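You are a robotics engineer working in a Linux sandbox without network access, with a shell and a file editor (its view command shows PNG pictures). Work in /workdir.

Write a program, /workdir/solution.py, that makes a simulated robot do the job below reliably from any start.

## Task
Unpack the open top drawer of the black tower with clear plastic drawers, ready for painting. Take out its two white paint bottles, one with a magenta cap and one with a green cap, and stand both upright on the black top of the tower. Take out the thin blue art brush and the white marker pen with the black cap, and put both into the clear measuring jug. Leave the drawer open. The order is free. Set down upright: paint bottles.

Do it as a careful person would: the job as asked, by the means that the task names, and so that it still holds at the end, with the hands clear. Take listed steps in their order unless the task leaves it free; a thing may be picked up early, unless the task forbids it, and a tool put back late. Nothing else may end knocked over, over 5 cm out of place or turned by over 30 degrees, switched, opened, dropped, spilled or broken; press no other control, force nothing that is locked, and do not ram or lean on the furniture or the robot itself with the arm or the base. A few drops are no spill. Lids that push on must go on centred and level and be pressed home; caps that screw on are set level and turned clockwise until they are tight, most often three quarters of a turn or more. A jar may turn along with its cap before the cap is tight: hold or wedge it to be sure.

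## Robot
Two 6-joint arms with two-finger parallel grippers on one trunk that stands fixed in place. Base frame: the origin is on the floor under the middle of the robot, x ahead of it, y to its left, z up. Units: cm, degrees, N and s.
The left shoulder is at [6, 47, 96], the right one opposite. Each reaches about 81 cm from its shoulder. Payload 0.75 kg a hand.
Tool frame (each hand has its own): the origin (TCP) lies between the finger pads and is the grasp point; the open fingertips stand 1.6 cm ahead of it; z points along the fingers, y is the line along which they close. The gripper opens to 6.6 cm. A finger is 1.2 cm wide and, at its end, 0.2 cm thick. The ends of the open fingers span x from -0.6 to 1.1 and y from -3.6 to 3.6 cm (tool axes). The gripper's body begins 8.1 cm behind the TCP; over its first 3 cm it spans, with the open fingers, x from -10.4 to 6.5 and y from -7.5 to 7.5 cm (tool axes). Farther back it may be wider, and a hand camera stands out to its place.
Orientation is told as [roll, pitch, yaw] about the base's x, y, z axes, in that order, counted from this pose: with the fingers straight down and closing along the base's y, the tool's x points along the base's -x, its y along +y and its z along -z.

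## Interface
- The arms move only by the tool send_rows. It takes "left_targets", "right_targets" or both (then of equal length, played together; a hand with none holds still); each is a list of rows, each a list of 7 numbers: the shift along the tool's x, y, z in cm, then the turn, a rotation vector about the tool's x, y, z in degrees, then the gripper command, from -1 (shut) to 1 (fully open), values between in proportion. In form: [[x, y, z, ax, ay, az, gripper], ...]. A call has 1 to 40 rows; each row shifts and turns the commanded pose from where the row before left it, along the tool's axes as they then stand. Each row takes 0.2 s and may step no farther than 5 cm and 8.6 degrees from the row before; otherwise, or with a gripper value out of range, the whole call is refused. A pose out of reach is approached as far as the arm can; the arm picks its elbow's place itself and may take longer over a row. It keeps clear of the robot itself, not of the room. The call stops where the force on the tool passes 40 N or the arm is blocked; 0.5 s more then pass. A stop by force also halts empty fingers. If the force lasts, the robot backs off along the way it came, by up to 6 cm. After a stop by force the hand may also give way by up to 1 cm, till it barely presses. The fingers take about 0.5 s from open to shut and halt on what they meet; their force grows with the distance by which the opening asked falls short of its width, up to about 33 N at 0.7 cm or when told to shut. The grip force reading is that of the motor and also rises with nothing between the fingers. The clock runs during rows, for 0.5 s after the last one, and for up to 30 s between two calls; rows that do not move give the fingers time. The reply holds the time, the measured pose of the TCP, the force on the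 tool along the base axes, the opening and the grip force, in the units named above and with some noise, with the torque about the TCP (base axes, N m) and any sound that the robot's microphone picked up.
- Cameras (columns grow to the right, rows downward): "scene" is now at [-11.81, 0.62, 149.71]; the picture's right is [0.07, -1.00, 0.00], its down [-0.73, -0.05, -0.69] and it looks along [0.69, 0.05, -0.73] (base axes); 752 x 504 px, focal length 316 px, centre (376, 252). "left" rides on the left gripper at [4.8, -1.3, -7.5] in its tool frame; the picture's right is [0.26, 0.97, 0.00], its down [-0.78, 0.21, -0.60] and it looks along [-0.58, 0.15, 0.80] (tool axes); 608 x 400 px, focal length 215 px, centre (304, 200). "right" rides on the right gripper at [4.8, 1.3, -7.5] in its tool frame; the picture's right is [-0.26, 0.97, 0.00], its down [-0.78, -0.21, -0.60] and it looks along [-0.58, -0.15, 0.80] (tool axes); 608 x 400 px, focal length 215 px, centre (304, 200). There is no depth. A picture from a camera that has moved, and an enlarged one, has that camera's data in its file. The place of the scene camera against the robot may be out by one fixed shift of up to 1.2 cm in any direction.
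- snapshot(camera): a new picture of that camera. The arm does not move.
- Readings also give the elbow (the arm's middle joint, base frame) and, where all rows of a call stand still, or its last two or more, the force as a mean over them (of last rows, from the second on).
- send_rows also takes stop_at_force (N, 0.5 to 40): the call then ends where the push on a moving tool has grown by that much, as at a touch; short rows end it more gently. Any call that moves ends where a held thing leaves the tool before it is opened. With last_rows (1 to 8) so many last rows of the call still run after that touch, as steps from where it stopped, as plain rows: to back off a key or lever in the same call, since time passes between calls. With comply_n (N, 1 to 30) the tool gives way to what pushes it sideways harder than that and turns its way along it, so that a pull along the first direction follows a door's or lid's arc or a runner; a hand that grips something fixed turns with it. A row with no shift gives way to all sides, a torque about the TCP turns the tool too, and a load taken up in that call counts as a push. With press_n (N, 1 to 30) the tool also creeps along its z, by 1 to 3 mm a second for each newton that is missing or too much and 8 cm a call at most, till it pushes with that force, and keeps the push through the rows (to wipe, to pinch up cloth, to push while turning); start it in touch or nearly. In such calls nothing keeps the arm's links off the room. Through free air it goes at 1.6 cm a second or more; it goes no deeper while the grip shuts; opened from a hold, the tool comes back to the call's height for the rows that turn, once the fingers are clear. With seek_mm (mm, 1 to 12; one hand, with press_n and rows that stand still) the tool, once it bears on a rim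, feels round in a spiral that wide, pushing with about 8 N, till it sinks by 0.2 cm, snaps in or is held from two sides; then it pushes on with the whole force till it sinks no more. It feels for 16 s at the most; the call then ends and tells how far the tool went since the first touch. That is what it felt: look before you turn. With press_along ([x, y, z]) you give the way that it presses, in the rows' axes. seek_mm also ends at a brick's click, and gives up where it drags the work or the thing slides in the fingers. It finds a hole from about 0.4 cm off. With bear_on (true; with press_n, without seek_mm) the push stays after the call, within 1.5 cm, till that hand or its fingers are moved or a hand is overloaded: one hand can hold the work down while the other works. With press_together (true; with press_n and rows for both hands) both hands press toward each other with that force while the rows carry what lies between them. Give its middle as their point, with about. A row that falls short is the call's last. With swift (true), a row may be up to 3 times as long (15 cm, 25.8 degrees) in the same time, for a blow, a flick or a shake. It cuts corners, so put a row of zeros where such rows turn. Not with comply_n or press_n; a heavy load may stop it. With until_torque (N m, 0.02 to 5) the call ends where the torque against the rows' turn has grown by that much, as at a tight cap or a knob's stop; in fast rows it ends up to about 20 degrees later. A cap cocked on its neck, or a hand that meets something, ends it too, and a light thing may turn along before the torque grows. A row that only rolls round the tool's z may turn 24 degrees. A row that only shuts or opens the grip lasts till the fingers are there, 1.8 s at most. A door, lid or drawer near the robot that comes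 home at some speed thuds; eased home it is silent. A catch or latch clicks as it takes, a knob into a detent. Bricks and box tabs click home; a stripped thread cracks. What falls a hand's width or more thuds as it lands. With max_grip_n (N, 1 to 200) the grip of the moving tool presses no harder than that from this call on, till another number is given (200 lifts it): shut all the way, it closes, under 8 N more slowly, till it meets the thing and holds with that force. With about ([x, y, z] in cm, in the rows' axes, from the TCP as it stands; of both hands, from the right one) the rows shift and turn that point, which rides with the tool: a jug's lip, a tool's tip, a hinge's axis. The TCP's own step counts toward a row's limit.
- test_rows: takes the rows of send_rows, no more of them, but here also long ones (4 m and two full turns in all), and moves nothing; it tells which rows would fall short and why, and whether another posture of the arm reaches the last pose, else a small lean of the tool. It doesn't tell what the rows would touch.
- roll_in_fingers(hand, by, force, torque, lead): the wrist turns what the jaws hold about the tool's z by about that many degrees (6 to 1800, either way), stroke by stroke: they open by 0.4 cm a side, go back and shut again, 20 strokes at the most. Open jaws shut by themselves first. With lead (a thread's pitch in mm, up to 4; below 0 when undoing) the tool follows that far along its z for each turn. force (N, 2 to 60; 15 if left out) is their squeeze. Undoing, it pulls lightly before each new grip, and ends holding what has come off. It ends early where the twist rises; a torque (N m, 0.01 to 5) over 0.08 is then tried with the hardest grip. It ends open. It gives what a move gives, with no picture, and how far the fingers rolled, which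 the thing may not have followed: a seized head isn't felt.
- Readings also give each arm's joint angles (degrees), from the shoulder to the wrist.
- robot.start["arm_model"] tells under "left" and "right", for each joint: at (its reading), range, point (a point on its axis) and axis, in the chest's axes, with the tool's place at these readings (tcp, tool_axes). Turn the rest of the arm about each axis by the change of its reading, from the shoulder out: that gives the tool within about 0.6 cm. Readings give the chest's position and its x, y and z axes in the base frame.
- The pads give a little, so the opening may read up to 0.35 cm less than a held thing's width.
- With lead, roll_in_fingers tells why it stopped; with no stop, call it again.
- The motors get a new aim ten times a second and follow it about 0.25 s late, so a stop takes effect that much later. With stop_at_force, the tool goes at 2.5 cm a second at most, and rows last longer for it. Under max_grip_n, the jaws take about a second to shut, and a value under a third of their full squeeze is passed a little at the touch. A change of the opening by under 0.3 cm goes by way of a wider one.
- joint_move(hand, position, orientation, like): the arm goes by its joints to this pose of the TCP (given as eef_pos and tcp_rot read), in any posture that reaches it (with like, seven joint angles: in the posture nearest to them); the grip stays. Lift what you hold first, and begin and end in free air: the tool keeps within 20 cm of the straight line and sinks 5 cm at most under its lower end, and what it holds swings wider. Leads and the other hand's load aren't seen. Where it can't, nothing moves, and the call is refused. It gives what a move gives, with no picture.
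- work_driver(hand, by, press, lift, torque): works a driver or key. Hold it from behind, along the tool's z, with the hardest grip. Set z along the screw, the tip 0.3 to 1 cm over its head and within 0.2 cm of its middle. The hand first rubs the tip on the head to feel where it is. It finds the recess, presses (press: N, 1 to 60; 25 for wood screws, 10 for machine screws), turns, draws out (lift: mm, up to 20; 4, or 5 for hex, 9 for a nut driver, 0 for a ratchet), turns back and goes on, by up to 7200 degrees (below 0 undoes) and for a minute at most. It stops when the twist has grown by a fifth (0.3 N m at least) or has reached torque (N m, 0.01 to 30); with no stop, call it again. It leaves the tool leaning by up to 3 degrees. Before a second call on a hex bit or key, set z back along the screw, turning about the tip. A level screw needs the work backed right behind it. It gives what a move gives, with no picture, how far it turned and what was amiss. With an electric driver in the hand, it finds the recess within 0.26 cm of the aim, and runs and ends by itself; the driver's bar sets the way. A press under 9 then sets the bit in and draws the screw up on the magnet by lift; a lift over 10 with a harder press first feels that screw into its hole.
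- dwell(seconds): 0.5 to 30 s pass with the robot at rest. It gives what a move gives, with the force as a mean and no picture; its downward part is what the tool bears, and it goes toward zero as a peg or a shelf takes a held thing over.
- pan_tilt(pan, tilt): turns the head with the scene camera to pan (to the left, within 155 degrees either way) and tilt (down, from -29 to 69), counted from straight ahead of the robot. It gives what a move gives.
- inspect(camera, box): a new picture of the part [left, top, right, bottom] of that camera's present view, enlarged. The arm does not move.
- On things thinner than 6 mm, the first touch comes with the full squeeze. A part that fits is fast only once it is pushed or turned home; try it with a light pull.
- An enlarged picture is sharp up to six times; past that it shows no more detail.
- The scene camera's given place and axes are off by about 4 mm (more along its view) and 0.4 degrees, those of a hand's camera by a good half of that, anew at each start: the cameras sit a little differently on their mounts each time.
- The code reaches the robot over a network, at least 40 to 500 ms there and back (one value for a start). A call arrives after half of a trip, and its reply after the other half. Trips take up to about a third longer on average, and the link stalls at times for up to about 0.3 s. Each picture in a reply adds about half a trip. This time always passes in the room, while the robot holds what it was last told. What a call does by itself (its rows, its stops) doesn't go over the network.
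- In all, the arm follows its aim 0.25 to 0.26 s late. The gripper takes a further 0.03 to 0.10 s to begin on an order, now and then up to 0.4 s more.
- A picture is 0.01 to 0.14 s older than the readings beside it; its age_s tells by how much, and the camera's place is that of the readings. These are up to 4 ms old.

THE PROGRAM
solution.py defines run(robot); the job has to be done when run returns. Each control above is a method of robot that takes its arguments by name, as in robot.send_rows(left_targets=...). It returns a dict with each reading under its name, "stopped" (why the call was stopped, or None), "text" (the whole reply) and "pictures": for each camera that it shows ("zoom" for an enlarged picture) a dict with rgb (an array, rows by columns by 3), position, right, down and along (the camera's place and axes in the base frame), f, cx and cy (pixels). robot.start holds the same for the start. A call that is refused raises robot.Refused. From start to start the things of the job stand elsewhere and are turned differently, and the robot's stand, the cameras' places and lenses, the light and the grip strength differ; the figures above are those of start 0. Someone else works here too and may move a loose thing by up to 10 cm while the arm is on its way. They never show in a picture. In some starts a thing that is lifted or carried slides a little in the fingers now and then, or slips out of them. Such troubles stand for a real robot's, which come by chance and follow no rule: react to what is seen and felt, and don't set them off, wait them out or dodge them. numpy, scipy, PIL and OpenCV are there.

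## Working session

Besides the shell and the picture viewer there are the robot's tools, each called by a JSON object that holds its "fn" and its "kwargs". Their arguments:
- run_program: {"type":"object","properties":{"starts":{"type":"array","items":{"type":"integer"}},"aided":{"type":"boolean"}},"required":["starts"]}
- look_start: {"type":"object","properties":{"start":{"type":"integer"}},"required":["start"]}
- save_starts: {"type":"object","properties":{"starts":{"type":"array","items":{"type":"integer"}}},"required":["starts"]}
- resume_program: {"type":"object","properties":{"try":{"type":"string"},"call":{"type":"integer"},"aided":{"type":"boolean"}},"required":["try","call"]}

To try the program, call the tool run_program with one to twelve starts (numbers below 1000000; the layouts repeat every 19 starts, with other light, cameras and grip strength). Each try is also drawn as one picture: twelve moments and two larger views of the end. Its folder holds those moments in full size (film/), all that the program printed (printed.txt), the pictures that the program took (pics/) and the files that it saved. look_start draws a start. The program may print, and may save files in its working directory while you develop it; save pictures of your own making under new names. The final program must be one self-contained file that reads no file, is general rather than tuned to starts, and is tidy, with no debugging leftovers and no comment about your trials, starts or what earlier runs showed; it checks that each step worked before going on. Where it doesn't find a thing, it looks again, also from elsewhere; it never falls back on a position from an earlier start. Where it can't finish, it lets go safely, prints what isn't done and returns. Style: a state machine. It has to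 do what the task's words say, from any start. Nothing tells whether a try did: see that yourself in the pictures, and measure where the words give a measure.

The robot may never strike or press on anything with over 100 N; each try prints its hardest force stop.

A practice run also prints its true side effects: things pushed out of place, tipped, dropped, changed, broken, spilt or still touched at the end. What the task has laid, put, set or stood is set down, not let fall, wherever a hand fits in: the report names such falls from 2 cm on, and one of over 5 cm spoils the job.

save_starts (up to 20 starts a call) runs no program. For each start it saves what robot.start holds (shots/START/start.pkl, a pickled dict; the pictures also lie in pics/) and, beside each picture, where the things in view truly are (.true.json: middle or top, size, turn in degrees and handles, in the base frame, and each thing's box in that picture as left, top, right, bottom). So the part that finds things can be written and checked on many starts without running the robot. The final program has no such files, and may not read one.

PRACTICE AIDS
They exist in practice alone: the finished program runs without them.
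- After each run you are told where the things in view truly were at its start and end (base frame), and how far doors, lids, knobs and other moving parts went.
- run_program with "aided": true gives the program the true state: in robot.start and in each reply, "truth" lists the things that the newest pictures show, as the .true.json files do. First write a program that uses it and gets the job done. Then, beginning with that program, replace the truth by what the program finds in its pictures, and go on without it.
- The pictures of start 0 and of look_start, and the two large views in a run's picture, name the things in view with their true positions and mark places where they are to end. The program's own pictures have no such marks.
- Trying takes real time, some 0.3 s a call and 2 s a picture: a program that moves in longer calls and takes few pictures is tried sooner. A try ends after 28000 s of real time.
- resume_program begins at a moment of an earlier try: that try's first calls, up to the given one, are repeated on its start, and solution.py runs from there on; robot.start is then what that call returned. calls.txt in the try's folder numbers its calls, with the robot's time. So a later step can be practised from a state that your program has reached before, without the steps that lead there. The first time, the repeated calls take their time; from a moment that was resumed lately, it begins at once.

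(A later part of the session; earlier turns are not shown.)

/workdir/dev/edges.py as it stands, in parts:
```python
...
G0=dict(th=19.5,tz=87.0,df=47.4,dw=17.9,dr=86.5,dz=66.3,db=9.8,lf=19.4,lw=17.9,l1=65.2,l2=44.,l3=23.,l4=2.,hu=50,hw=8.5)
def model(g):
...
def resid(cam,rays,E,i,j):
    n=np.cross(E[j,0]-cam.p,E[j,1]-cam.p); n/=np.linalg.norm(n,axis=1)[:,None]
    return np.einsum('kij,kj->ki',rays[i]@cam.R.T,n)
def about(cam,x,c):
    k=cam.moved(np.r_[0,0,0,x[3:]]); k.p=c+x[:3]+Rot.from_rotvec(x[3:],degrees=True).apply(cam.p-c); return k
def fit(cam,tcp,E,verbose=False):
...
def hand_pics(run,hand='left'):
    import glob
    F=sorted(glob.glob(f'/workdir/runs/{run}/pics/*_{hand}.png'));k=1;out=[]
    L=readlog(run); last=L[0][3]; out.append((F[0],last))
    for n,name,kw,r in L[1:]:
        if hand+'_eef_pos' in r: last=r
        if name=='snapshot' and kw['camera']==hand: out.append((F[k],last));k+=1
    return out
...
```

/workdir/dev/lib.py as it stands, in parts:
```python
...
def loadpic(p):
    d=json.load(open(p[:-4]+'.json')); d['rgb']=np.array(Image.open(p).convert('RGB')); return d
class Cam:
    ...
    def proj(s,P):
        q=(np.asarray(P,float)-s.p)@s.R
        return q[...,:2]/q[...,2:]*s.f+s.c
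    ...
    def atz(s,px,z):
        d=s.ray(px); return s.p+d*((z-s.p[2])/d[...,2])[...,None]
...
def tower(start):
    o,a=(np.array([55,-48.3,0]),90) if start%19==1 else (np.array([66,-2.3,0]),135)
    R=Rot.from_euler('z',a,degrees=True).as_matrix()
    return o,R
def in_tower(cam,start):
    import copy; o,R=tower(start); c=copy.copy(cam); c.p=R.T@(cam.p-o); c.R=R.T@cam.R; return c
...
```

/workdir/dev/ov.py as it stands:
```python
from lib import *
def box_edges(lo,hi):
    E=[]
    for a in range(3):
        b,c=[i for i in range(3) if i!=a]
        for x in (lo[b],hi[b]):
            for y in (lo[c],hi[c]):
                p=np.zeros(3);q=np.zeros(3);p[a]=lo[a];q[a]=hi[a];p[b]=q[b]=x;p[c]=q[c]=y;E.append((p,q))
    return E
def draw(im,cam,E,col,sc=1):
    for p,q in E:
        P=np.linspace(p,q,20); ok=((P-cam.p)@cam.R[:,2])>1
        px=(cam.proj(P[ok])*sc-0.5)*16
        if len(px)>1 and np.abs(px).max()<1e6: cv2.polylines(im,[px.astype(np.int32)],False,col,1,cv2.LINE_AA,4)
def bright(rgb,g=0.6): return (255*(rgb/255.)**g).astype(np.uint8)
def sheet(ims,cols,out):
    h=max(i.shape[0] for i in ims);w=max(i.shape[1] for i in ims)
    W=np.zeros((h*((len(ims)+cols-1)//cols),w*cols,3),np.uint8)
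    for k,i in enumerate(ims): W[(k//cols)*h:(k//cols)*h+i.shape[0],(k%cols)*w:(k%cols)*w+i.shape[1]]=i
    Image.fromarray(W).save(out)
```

View /workdir/v/b.png

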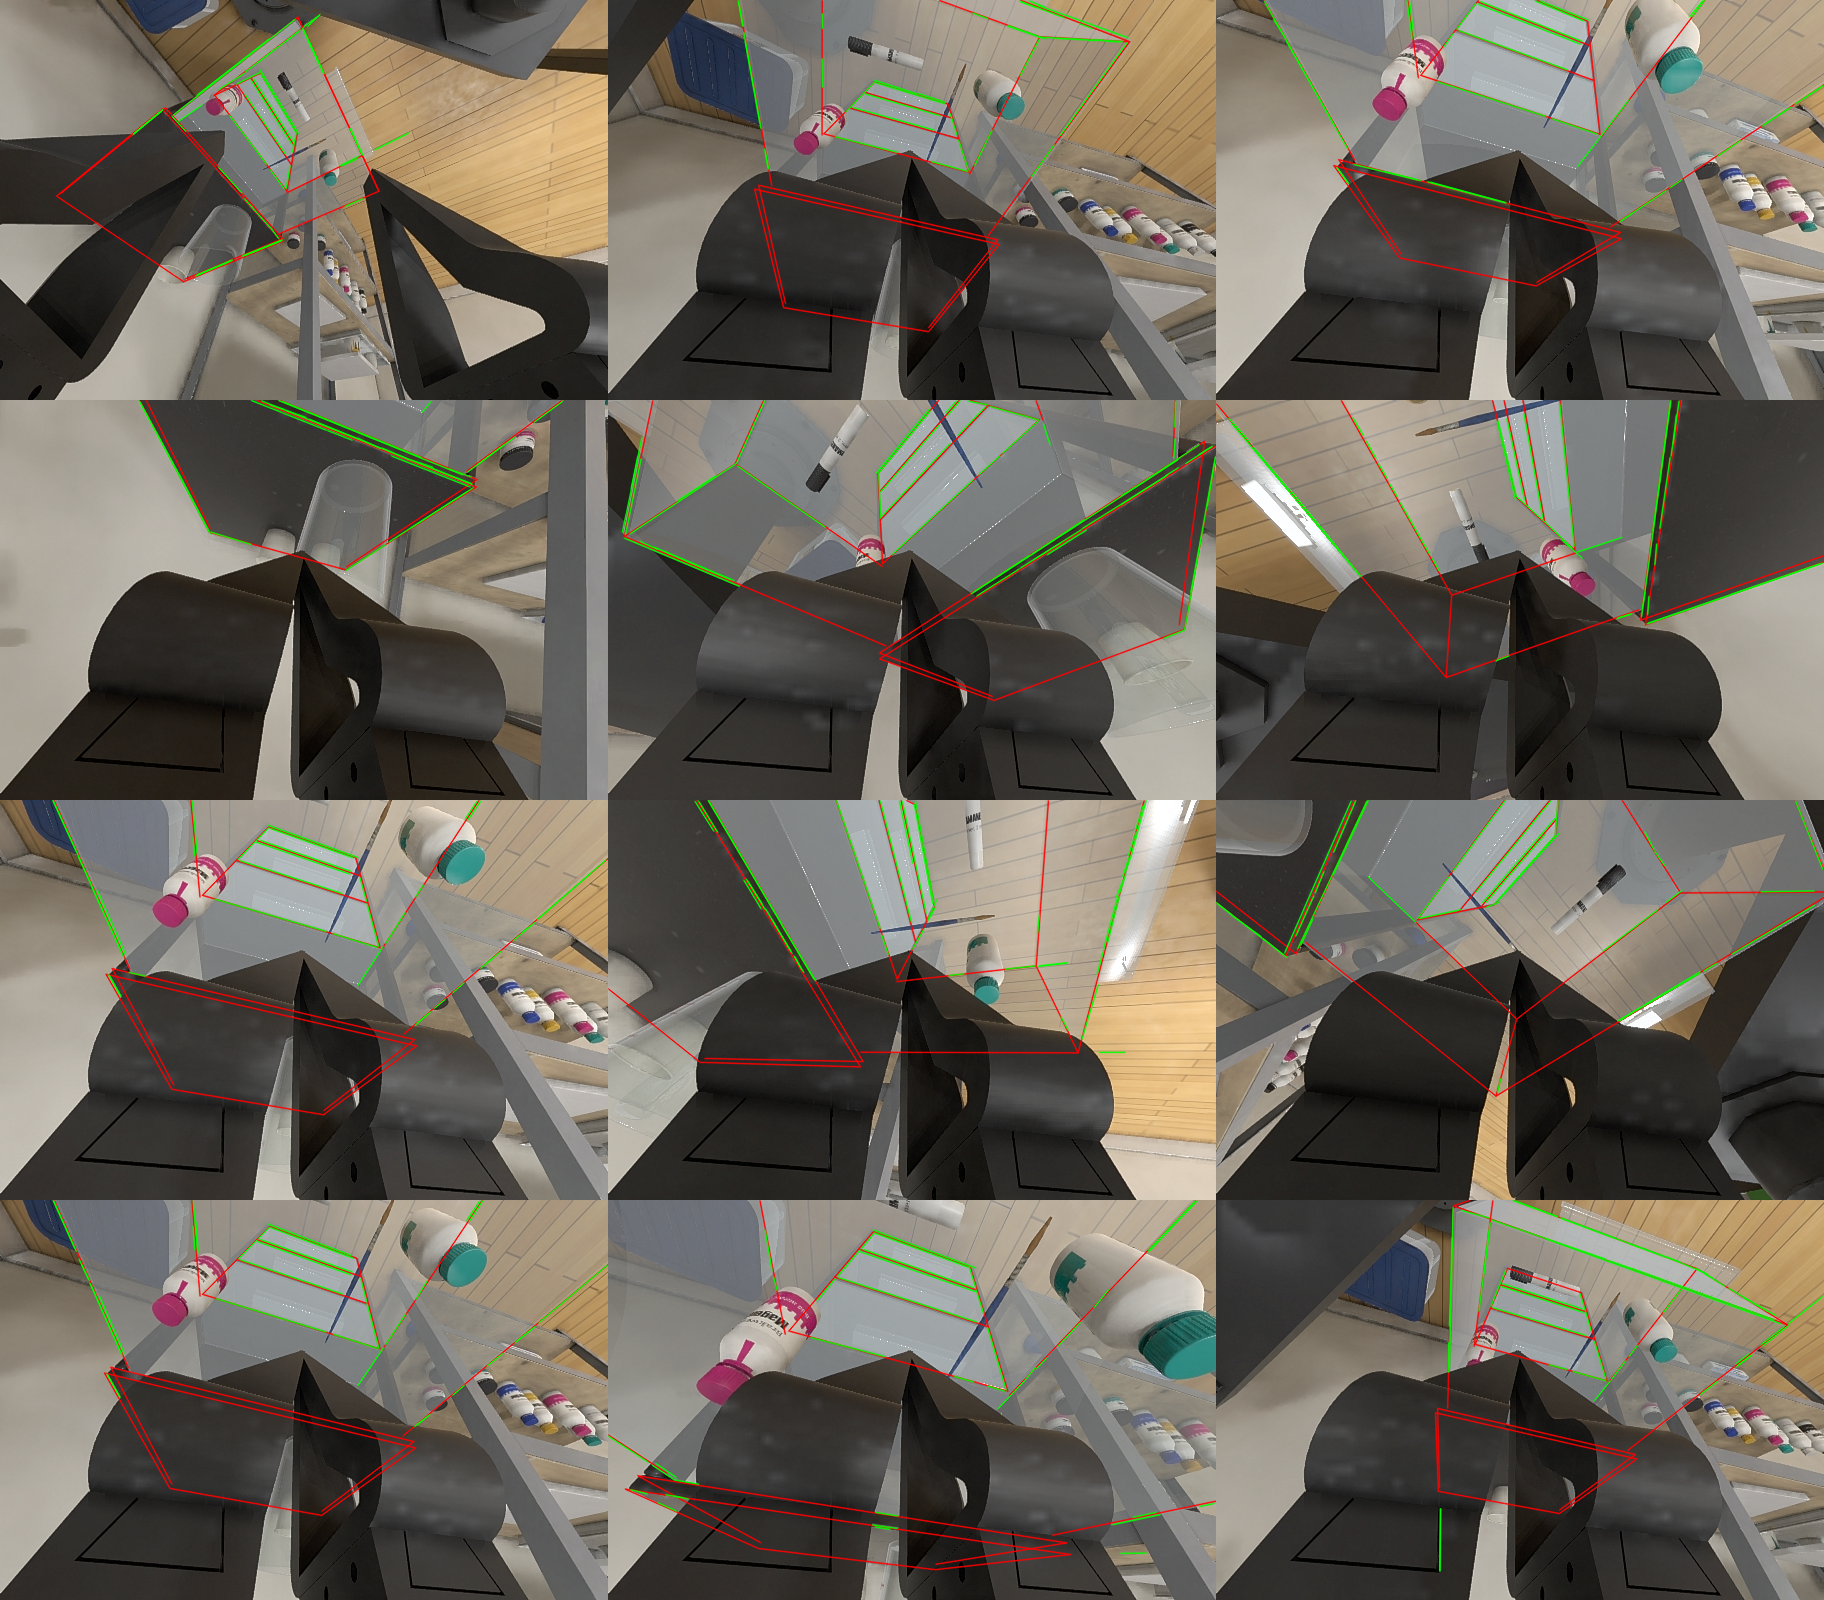

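```bash
cd /workdir/dev; cat > t1.py <<'E'
from edges import *
np.set_printoptions(precision=2,suppress=True,linewidth=150)
E=model(G0)
for s in range(19):
    d=pickle.load(open(f'../shots/{s}/start.pkl','rb')); h='right' if s==1 else 'left'; o,Rt=tower(s)
    c=in_tower(Cam(d['pictures'][h]),s); tcp=Rt.T@(np.array(d[h+'_eef_pos'])-o)
    F=fit(c,tcp,E); 
    c=in_tower(Cam(d['pictures']['scene']),s); F2=fit(c,np.array([20,0,80.]),E)
    print(s,round(F['q'],1),F['x'],' scene',round(F2['q'],1),F2['x'])
E
python3 t1.py
```

```text
0 30.4 [ 0.59  0.34  0.05  1.96  2.24 -0.21]  scene 28.3 [-0.13 -0.14  0.12  0.45 -0.08 -0.75]
1 26.8 [ 2.1  -0.02 -0.14  0.62  1.67  1.99]  scene 30.2 [-0.14 -0.89  0.17  0.31  0.28 -0.05]
2 34.6 [-0.1   0.16  0.21 -0.71  1.78 -0.83]  scene 30.6 [ 0.64  0.41 -0.39  1.12 -0.59 -0.94]
3 34.8 [ 0.4  -0.6  -0.14 -3.15 -2.11  0.57]  scene 28.4 [ 0.89 -1.03  0.48 -0.42  0.02 -0.01]
4 30.9 [0.2  0.22 0.11 0.8  2.42 0.7 ]  scene 27.5 [ 0.04  0.1  -0.84  0.42  0.32  0.27]
5 34.4 [-0.78  0.5   0.21 -3.27  1.49 -0.66]  scene 31.9 [-0.49  0.38  0.36 -0.2   0.88 -0.86]
6 29.7 [-0.16 -0.66  0.43 -1.81  0.77 -1.41]  scene 30.3 [ 0.52  0.19  0.09  0.26 -0.15 -0.37]
7 32.8 [ 0.35 -0.43 -0.2   0.22  0.32 -0.84]  scene 29.2 [ 0.18  0.36  0.82 -0.1  -0.28 -0.74]
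8 31.4 [ 0.41  0.14  0.01  0.06  2.23 -0.81]  scene 29.5 [ 0.42 -1.21  0.44 -0.09 -0.08  0.07]
9 31.7 [ 0.01  0.02  0.13  0.19 -0.15  0.37]  scene 32.2 [ 0.94 -0.54 -0.02  0.08  0.01  0.41]
10 34.0 [ 0.29 -0.55 -0.2  -0.95 -0.75  0.77]  scene 29.4 [-0.86 -0.09 -0.56  0.55  0.49 -0.26]
11 33.9 [ 0.21 -0.04 -0.36 -0.26  2.2   5.74]  scene 32.3 [-0.22 -0.64  0.01  0.    0.24 -0.16]
12 32.1 [ 0.24 -0.65  0.05  0.06 -0.9  -1.96]  scene 31.5 [-0.43 -0.68  0.27 -0.33  0.9   0.05]
13 35.0 [-0.11  0.06 -0.07 -0.93  0.89  1.21]  scene 23.9 [ 0.65 -0.99  0.35 -0.23  0.6   0.32]
14 26.6 [ 0.3  -0.52 -0.49  1.78  0.11 -4.14]  scene 28.8 [ 0.56 -1.4  -1.04  0.63 -0.54 -0.05]
15 32.3 [ 0.05 -1.3   0.08 -1.46 -2.97  1.44]  scene 31.9 [-0.23 -0.43 -0.13  0.33 -0.25 -0.21]
16 30.8 [-0.09 -0.57 -0.78 -2.16  0.01 -1.49]  scene 31.7 [-0.9  -0.98 -0.09 -0.03  0.2  -0.17]
17 22.0 [ 0.34  0.45 -0.07  1.75  4.44 -0.59]  scene 31.9 [ 0.81 -0.69  0.11  0.57 -0.36 -0.38]
18 32.3 [ 0.55 -0.28  0.18 -3.   -1.84  3.63]  scene 31.2 [ 0.2  -1.05  0.98 -0.28  0.43 -0.25]
```

```bash
cd /workdir/dev; cat > ba2.py <<'E'
from edges import *
import glob,edges
np.set_printoptions(precision=2,suppress=True,linewidth=150)
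V=[]
for s in range(19):
    d=pickle.load(open(f'../shots/{s}/start.pkl','rb')); h='right' if s==1 else 'left'; o,Rt=tower(s)
    if s not in (1,17): V.append((in_tower(Cam(d['pictures'][h]),s),Rt.T@(np.array(d[h+'_eef_pos'])-o)))
    V.append((in_tower(Cam(d['pictures']['scene']),s),np.array([20,0,80.])))
o,Rt=tower(0)
for run in ('006_start0','006_start19'):
    for f,r in hand_pics(run)[1:]: V.append((in_tower(Cam(loadpic(f)),0),Rt.T@(np.array(r['left_eef_pos'])-o)))
for run,s in (('003_start0',0),('004_start1',1)):
    V.append((in_tower(Cam(loadpic(f'../runs/{run}/pics/004_zoom.png')),s),np.array([20,0,80.])))
g=dict(G0); keys=[k for k in g if k not in('hu','hw')]
for it in range(3):
    E=model(g); Fs=[fit(c,t,E) for c,t in V]
    A=np.zeros((len(keys),)*2);b=np.zeros(len(keys)); stats={}
    for (c,t),F in zip(V,Fs):
        cc=about(c,F['x'],t); i,j=F['i'],F['j']; r=resid(cc,F['rays'],E,i,j)
        w=np.sqrt(F['ln'][i]/.1*np.exp(-(np.abs(r).max(1)/np.radians(.3))**2))[:,None]/np.radians(.25)
        Jc=np.stack([((resid(about(c,F['x']+np.eye(6)[k]*.01,t),F['rays'],E,i,j)-r)*w).ravel()/.01 for k in range(6)],1)
        Jg=np.stack([((resid(cc,F['rays'],model({**g,k:g[k]+.01}),i,j)-r)*w).ravel()/.01 for k in keys],1)
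        P=np.diag(1/np.array([.4,.4,.4,3,3,3])**2); rr=(r*w).ravel()
        Hc=np.linalg.inv(Jc.T@Jc+P)
        A+=Jg.T@Jg-Jg.T@Jc@Hc@Jc.T@Jg; b+=Jg.T@rr-Jg.T@Jc@Hc@(Jc.T@rr+P@F['x'])
        for e in np.unique(j): stats.setdefault(e,[]).append(np.degrees(r[j==e]).mean())
    dx=-np.linalg.solve(A+np.eye(len(keys))*1,b)
    for k,v in zip(keys,dx): g[k]=round(g[k]+float(v),2)
    print(g, np.mean([F['q'] for F in Fs]))
print(dict(zip(keys,np.sqrt(np.diag(np.linalg.inv(A))).round(2).tolist())))
for e in sorted(stats): print(e,E[e].tolist(),len(stats[e]),np.mean(stats[e]).round(2),np.std(stats[e]).round(2))
print(np.mean([F['x'] for F in Fs],0))
E
python3 ba2.py; python3 -c "
from ov import *
for s,pts in [(0,[(121,348),(676,381)])]:
    c=Cam(loadpic(f'../shots/{s}/pics/000_scene.png'))
    print(c.atz(np.array(pts),83.3))
"
```

```text
{'th': 19.47, 'tz': 87.15, 'df': 47.31, 'dw': 17.93, 'dr': 86.66, 'dz': 66.31, 'db': 9.8, 'lf': 19.29, 'lw': 18.03, 'l1': 65.07, 'l2': 43.11, 'l3': 21.97, 'l4': 1.15, 'hu': 50, 'hw': 8.5} 28.42685002997661
{'th': 19.48, 'tz': 87.29, 'df': 47.27, 'dw': 17.96, 'dr': 86.75, 'dz': 66.26, 'db': 9.8, 'lf': 19.2, 'lw': 18.1, 'l1': 64.97, 'l2': 42.66, 'l3': 20.88, 'l4': 0.66, 'hu': 50, 'hw': 8.5} 29.27608214687294
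{'th': 19.49, 'tz': 87.33, 'df': 47.24, 'dw': 17.98, 'dr': 86.79, 'dz': 66.21, 'db': 9.8, 'lf': 19.15, 'lw': 18.12, 'l1': 64.89, 'l2': 42.44, 'l3': 20.12, 'l4': 0.48, 'hu': 50, 'hw': 8.5} 29.715386822453926
[[ 17.23565549  60.06035258  83.3       ]
 [ 18.15439745 -60.0715866   83.3       ]]Traceback (most recent call last):
  File "/workdir/dev/ba2.py", line 30, in <module>
    print(dict(zip(keys,np.sqrt(np.diag(np.linalg.inv(A))).round(2).tolist())))
                                        ~~~~~~~~~~~~~^^^
    ainv = _umath_linalg.inv(a, signature=signature)
    raise LinAlgError("Singular matrix")
numpy.linalg.LinAlgError: Singular matrix
```

```bash
cd /workdir/dev; sed -i "s/not in('hu','hw')/not in('hu','hw','db')/; s/^g=dict(G0)/g=dict(th=19.5,tz=87.3,df=47.2,dw=18.,dr=86.8,dz=66.2,db=9.8,lf=19.2,lw=18.1,l1=64.9,l2=42.9,l3=21.,l4=0.4)/; s/range(3):/range(5):/" ba2.py; cat >> ba2.py <<'E'
ims=[]
for k in (-5,-4,-3,-2,-1,-11):
    c,t=V[k]; c=about(c,Fs[k]['x'],t); sc=2 if c.f<300 else 1.6
    im=cv2.resize(bright(c.rgb,.8),None,fx=sc,fy=sc,interpolation=cv2.INTER_CUBIC); o=im.copy(); draw(o,c,model(g),(255,0,0),sc); im=cv2.addWeighted(im,.5,o,.5,0)
    ims.append(im[:500,200:1000] if c.f<300 else im[300:800,100:900])
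sheet(ims,2,'../v/b.png')
E
python3 ba2.py
```

```text
{'th': 19.52, 'tz': 87.34, 'df': 47.22, 'dw': 18.01, 'dr': 86.81, 'dz': 66.18, 'db': 9.8, 'lf': 19.16, 'lw': 18.14, 'l1': 64.87, 'l2': 42.49, 'l3': 20.17, 'l4': 0.16} 29.746525310301404
{'th': 19.52, 'tz': 87.36, 'df': 47.21, 'dw': 18.02, 'dr': 86.8, 'dz': 66.15, 'db': 9.8, 'lf': 19.12, 'lw': 18.14, 'l1': 64.81, 'l2': 42.29, 'l3': 19.77, 'l4': 0.12} 29.855634211058693
{'th': 19.52, 'tz': 87.38, 'df': 47.2, 'dw': 18.02, 'dr': 86.8, 'dz': 66.13, 'db': 9.8, 'lf': 19.08, 'lw': 18.13, 'l1': 64.75, 'l2': 42.16, 'l3': 19.57, 'l4': 0.15} 29.875503131895755
{'th': 19.52, 'tz': 87.39, 'df': 47.2, 'dw': 18.02, 'dr': 86.8, 'dz': 66.13, 'db': 9.8, 'lf': 19.05, 'lw': 18.12, 'l1': 64.7, 'l2': 42.09, 'l3': 19.46, 'l4': 0.15} 29.887770274152874
{'th': 19.52, 'tz': 87.39, 'df': 47.2, 'dw': 18.02, 'dr': 86.79, 'dz': 66.12, 'db': 9.8, 'lf': 19.03, 'lw': 18.11, 'l1': 64.67, 'l2': 42.04, 'l3': 19.41, 'l4': 0.14} 29.887161017705644
{'th': 0.02, 'tz': 0.02, 'df': 0.04, 'dw': 0.02, 'dr': 0.03, 'dz': 0.05, 'lf': 0.04, 'lw': 0.03, 'l1': 0.07, 'l2': 0.12, 'l3': 0.19, 'l4': 0.27}
0 [[19.52, -19.52, 88.0], [19.52, 19.52, 88.0]] 54 0.02 0.11
1 [[-19.52, 19.52, 88.0], [19.52, 19.52, 88.0]] 52 -0.01 0.11
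2 [[-19.52, -19.52, 88.0], [19.52, -19.52, 88.0]] 47 -0.13 0.09
3 [[19.52, -19.52, 87.39], [19.52, 19.52, 87.39]] 55 -0.03 0.11
4 [[-19.52, 19.52, 87.39], [19.52, 19.52, 87.39]] 41 0.01 0.08
5 [[-19.52, -19.52, 87.39], [19.52, -19.52, 87.39]] 41 0.13 0.07
6 [[-19.52, -19.52, 88.0], [-19.52, 19.52, 88.0]] 29 -0.05 0.08
7 [[47.2, -18.02, 86.8], [47.2, 18.02, 86.8]] 50 0.0 0.07
8 [[19.5, 18.02, 86.8], [47.2, 18.02, 86.8]] 54 0.01 0.12
9 [[19.5, -18.02, 86.8], [47.2, -18.02, 86.8]] 57 -0.02 0.09
10 [[47.2, -18.02, 66.13], [47.2, 18.02, 66.13]] 50 -0.01 0.12
11 [[19.5, 18.02, 66.13], [47.2, 18.02, 66.13]] 53 0.01 0.08
12 [[19.5, -18.02, 66.13], [47.2, -18.02, 66.13]] 58 -0.01 0.08
13 [[47.2, -18.02, 66.13], [47.2, -18.02, 86.8]] 40 -0.02 0.1
14 [[47.2, 18.02, 66.13], [47.2, 18.02, 86.8]] 28 -0.04 0.08
15 [[19.05, -18.12, 0.15], [19.05, -18.12, 64.7]] 55 0.0 0.12
16 [[19.05, 18.12, 0.15], [19.05, 18.12, 64.7]] 55 0.02 0.06
17 [[19.05, -18.12, 64.7], [19.05, 18.12, 64.7]] 58 -0.0 0.07
18 [[19.05, -18.12, 42.09], [19.05, 18.12, 42.09]] 58 0.01 0.06
19 [[19.05, -18.12, 19.46], [19.05, 18.12, 19.46]] 58 -0.01 0.08
20 [[19.05, -18.12, 0.15], [19.05, 18.12, 0.15]] 55 0.03 0.06
[-0.11 -0.13  0.31  0.52  0.7   0.39]
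```

View /workdir/v/b.png

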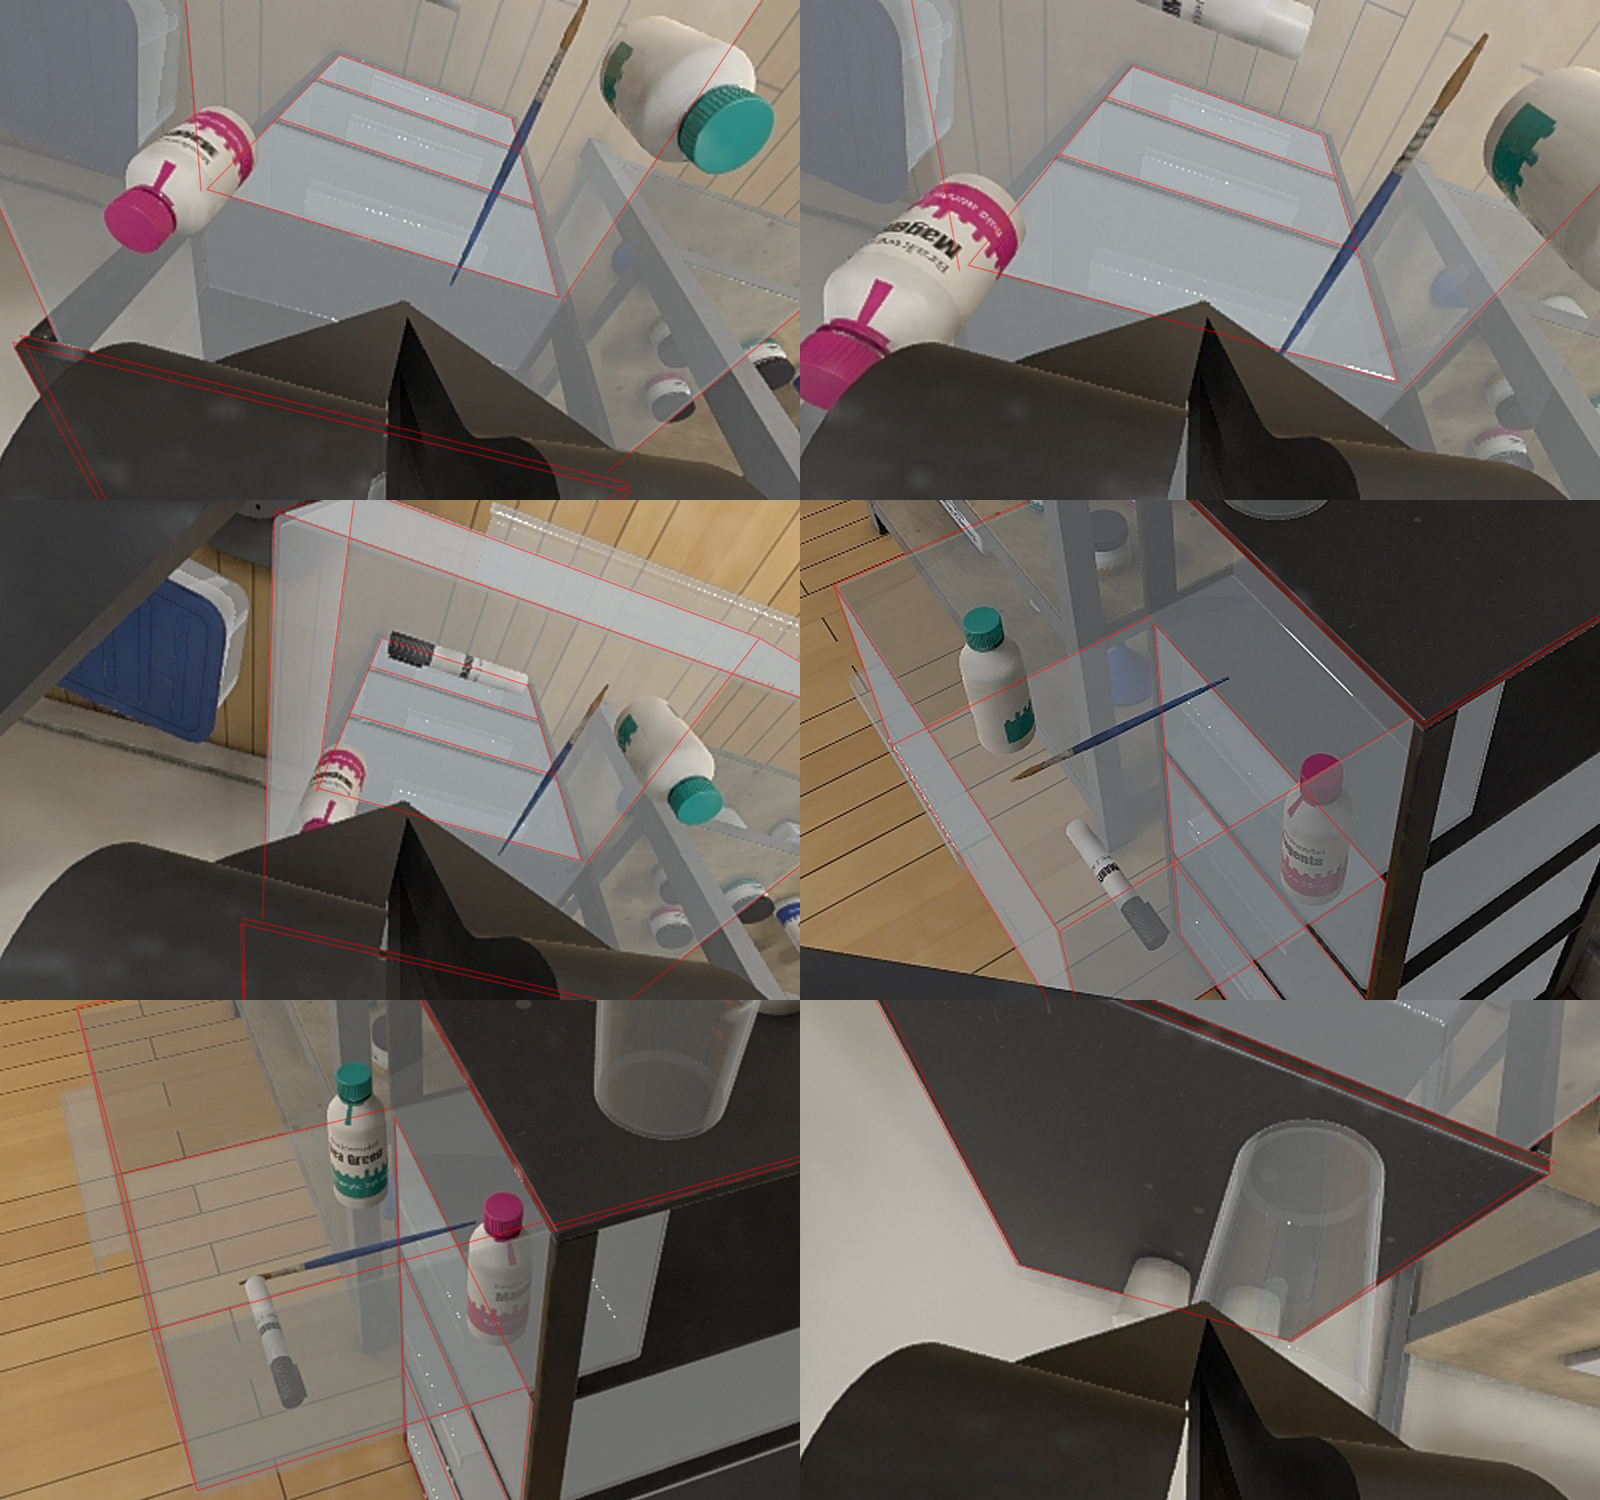

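```bash
cd /workdir/dev; cat > prof.py <<'E'
from edges import *
g=dict(th=19.5,tz=87.3,df=47.2,dw=18.,dr=86.7,dz=66.2,db=9.8,lf=19.2,lw=18.1,l1=64.8,l2=42.5,l3=20.3,l4=0.3)
E=model(g); t=np.array([20,0,80.])
def cams(run,s):
    c=in_tower(Cam(loadpic(f'../runs/{run}/pics/004_zoom.png')),s); x=fit(c,t,E)['x']
    return {k:about(in_tower(Cam(loadpic(f'../runs/{run}/pics/00{k}_zoom.png')),s),x,t) for k in range(4,9)}
def ortho(c,a,d,s0,s1,w,k=30):
    a=np.array(a,float);d=np.array(d,float);n=np.cross(d,a+d*(s0+s1)/2-c.p);n/=np.linalg.norm(n)
    S,T=np.meshgrid(np.arange(s0,s1,1/k),np.arange(-w,w,1/k))
    px=(c.proj(a+S[...,None]*d+T[...,None]*n)-.5).astype(np.float32)
    im=bright(cv2.remap(c.rgb,px[...,0],px[...,1],cv2.INTER_CUBIC),.7)
    for s in range(int(s0),int(s1)+1): cv2.line(im,(int((s-s0)*k),0),(int((s-s0)*k),14 if s%5==0 else 6),(255,0,0))
    for s in range(-int(w),int(w)+1): cv2.line(im,(0,int((s+w)*k)),(14 if s==0 else 6,int((s+w)*k)),(255,0,0))
    return im
A=cams('003_start0',0);B=cams('004_start1',1)
d=np.array([np.cos(np.radians(-2)),np.sin(np.radians(-2)),0])
ims=[ortho(A[5],np.array([29.3,-6.9,67])-11.25*d,d,-2,25,2),ortho(B[6],[28.5-11.25,-.5,67],[1,0,0],-2,25,2),
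 ortho(A[6],[38.3,.05,67.45],[0,1,0],-2,25,2),ortho(B[6],[38.3,-.05,67.45],[0,1,0],-2,25,2),
 ortho(A[5],[38.3,-12.7,66.5],[0,0,1],-4,23,4),ortho(B[5],[26,-8,66.5],[0,0,1],-4,23,4)]
W=np.vstack([np.hstack(ims[i:i+2]) for i in (0,2,4)])
J=[]
for c,(u,v,yaw) in ((A[7],(11.2,-7.3,-168)),(B[7],(6.5,7.9,-81))):
    h=np.array([np.cos(np.radians(yaw)),np.sin(np.radians(yaw)),0]); a=np.array([u,v,88])-1.5*h; im=bright(c.rgb,.55)
    th=np.linspace(0,2*np.pi,40); C=np.stack([np.cos(th),np.sin(th),0*th],1); L=[]
    for r,z in ((4.6,0),(6,14.5)):
        P=a+C*r+[0,0,z]; L+=list(zip(P[:-1:2],P[1::2]))
    n=np.cross(h,[0,0,1])
    for s in (-1,1): L+=[(a+h*9.6+s*n*.9+[0,0,3],a+h*9.6+s*n*.9+[0,0,13.5])]
    L+=[(a-h*7.15+[0,0,14.5],a-h*6+[0,0,14.5])]
    draw(im,c,L,(255,0,0)); J.append(cv2.resize(im[60:480,50:590],(810,630),interpolation=cv2.INTER_CUBIC))
Image.fromarray(np.vstack([W,np.hstack(J)])).save('../v/a.png')
E
python3 prof.py
```

```text
(no output)
```

View /workdir/v/a.png

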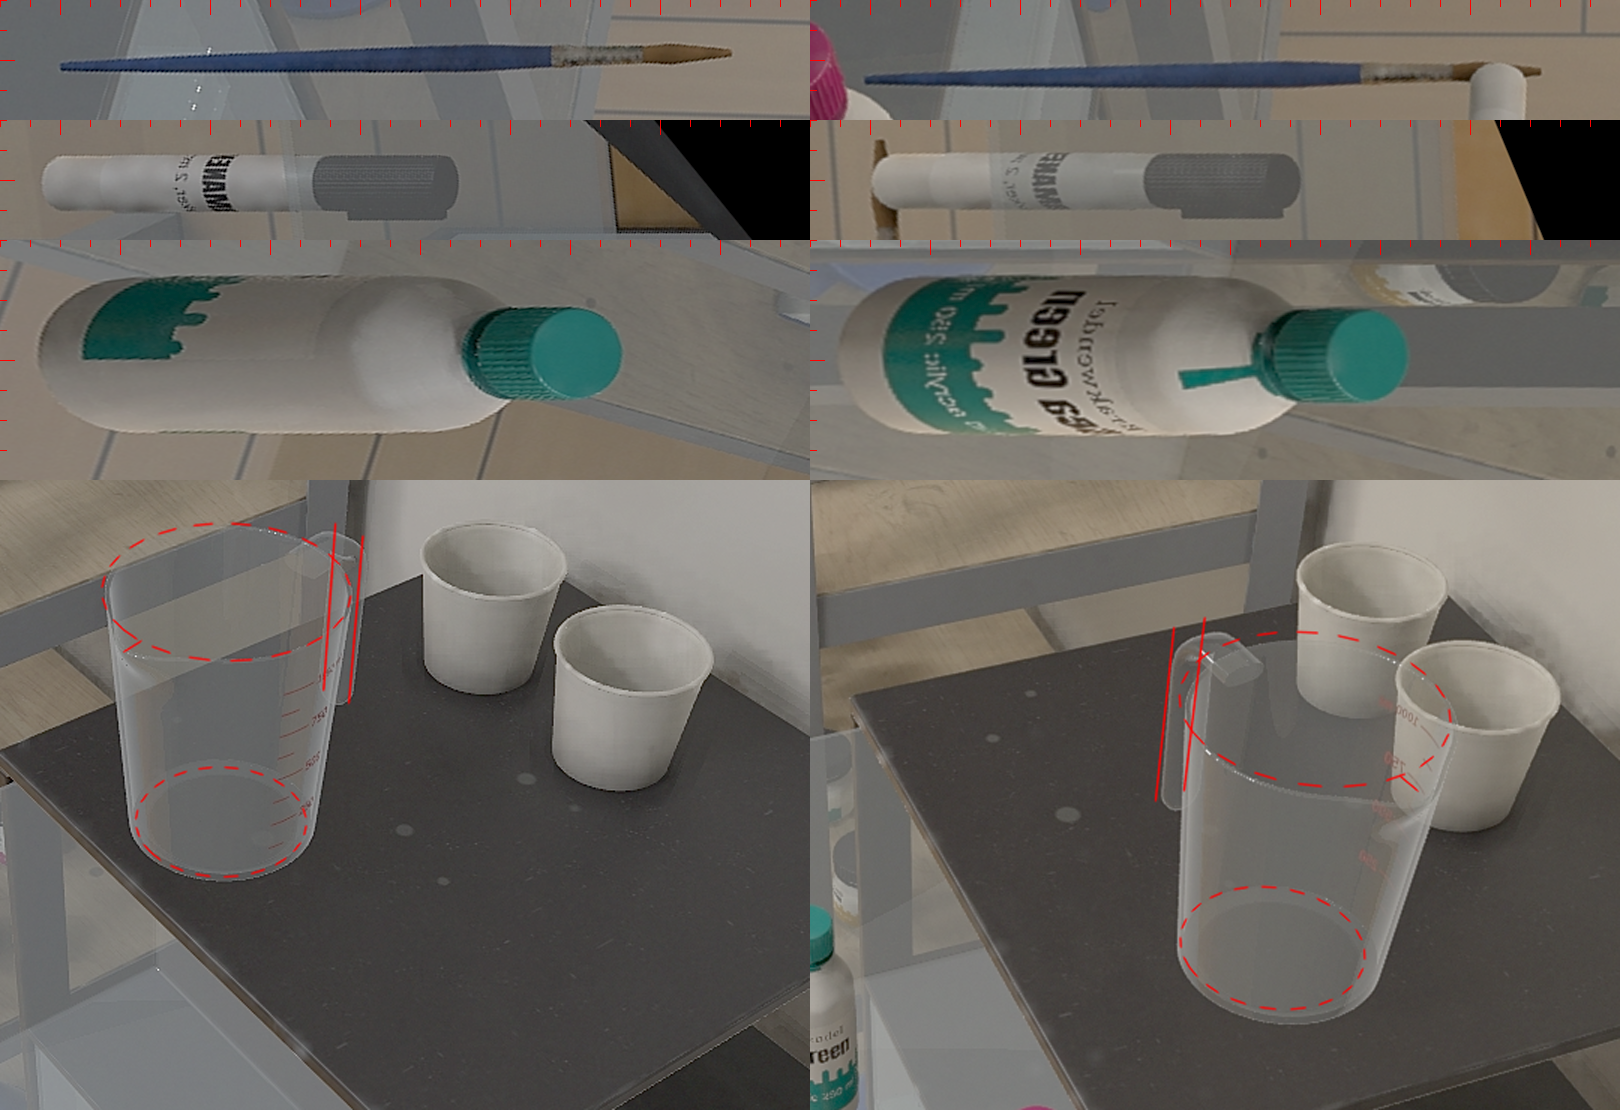

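```bash
cd /workdir/dev; python3 -c "
from ov import *
import glob
a=loadpic('../runs/004_start1/pics/006_zoom.png')['rgb'][80:260,570:752]
b=loadpic('../runs/003_start0/pics/006_zoom.png')['rgb'][0:180,570:752]
c=loadpic('../runs/004_start1/pics/007_zoom.png')['rgb'][300:480,570:752]
d=loadpic('../runs/003_start0/pics/007_zoom.png')['rgb'][180:360,0:182]
F=sorted(glob.glob('../runs/006_start0/pics/*left.png'))
e=loadpic(F[4])['rgb'][20:200,426:608]
f=loadpic(F[3])['rgb'][0:180,340:522]
sheet([cv2.resize(bright(i,.55),None,fx=3.3,fy=3.3,interpolation=cv2.INTER_CUBIC) for i in (a,b,c,d,e,f)],3,'../v/a.png')
"
```

```text
(no output)
```

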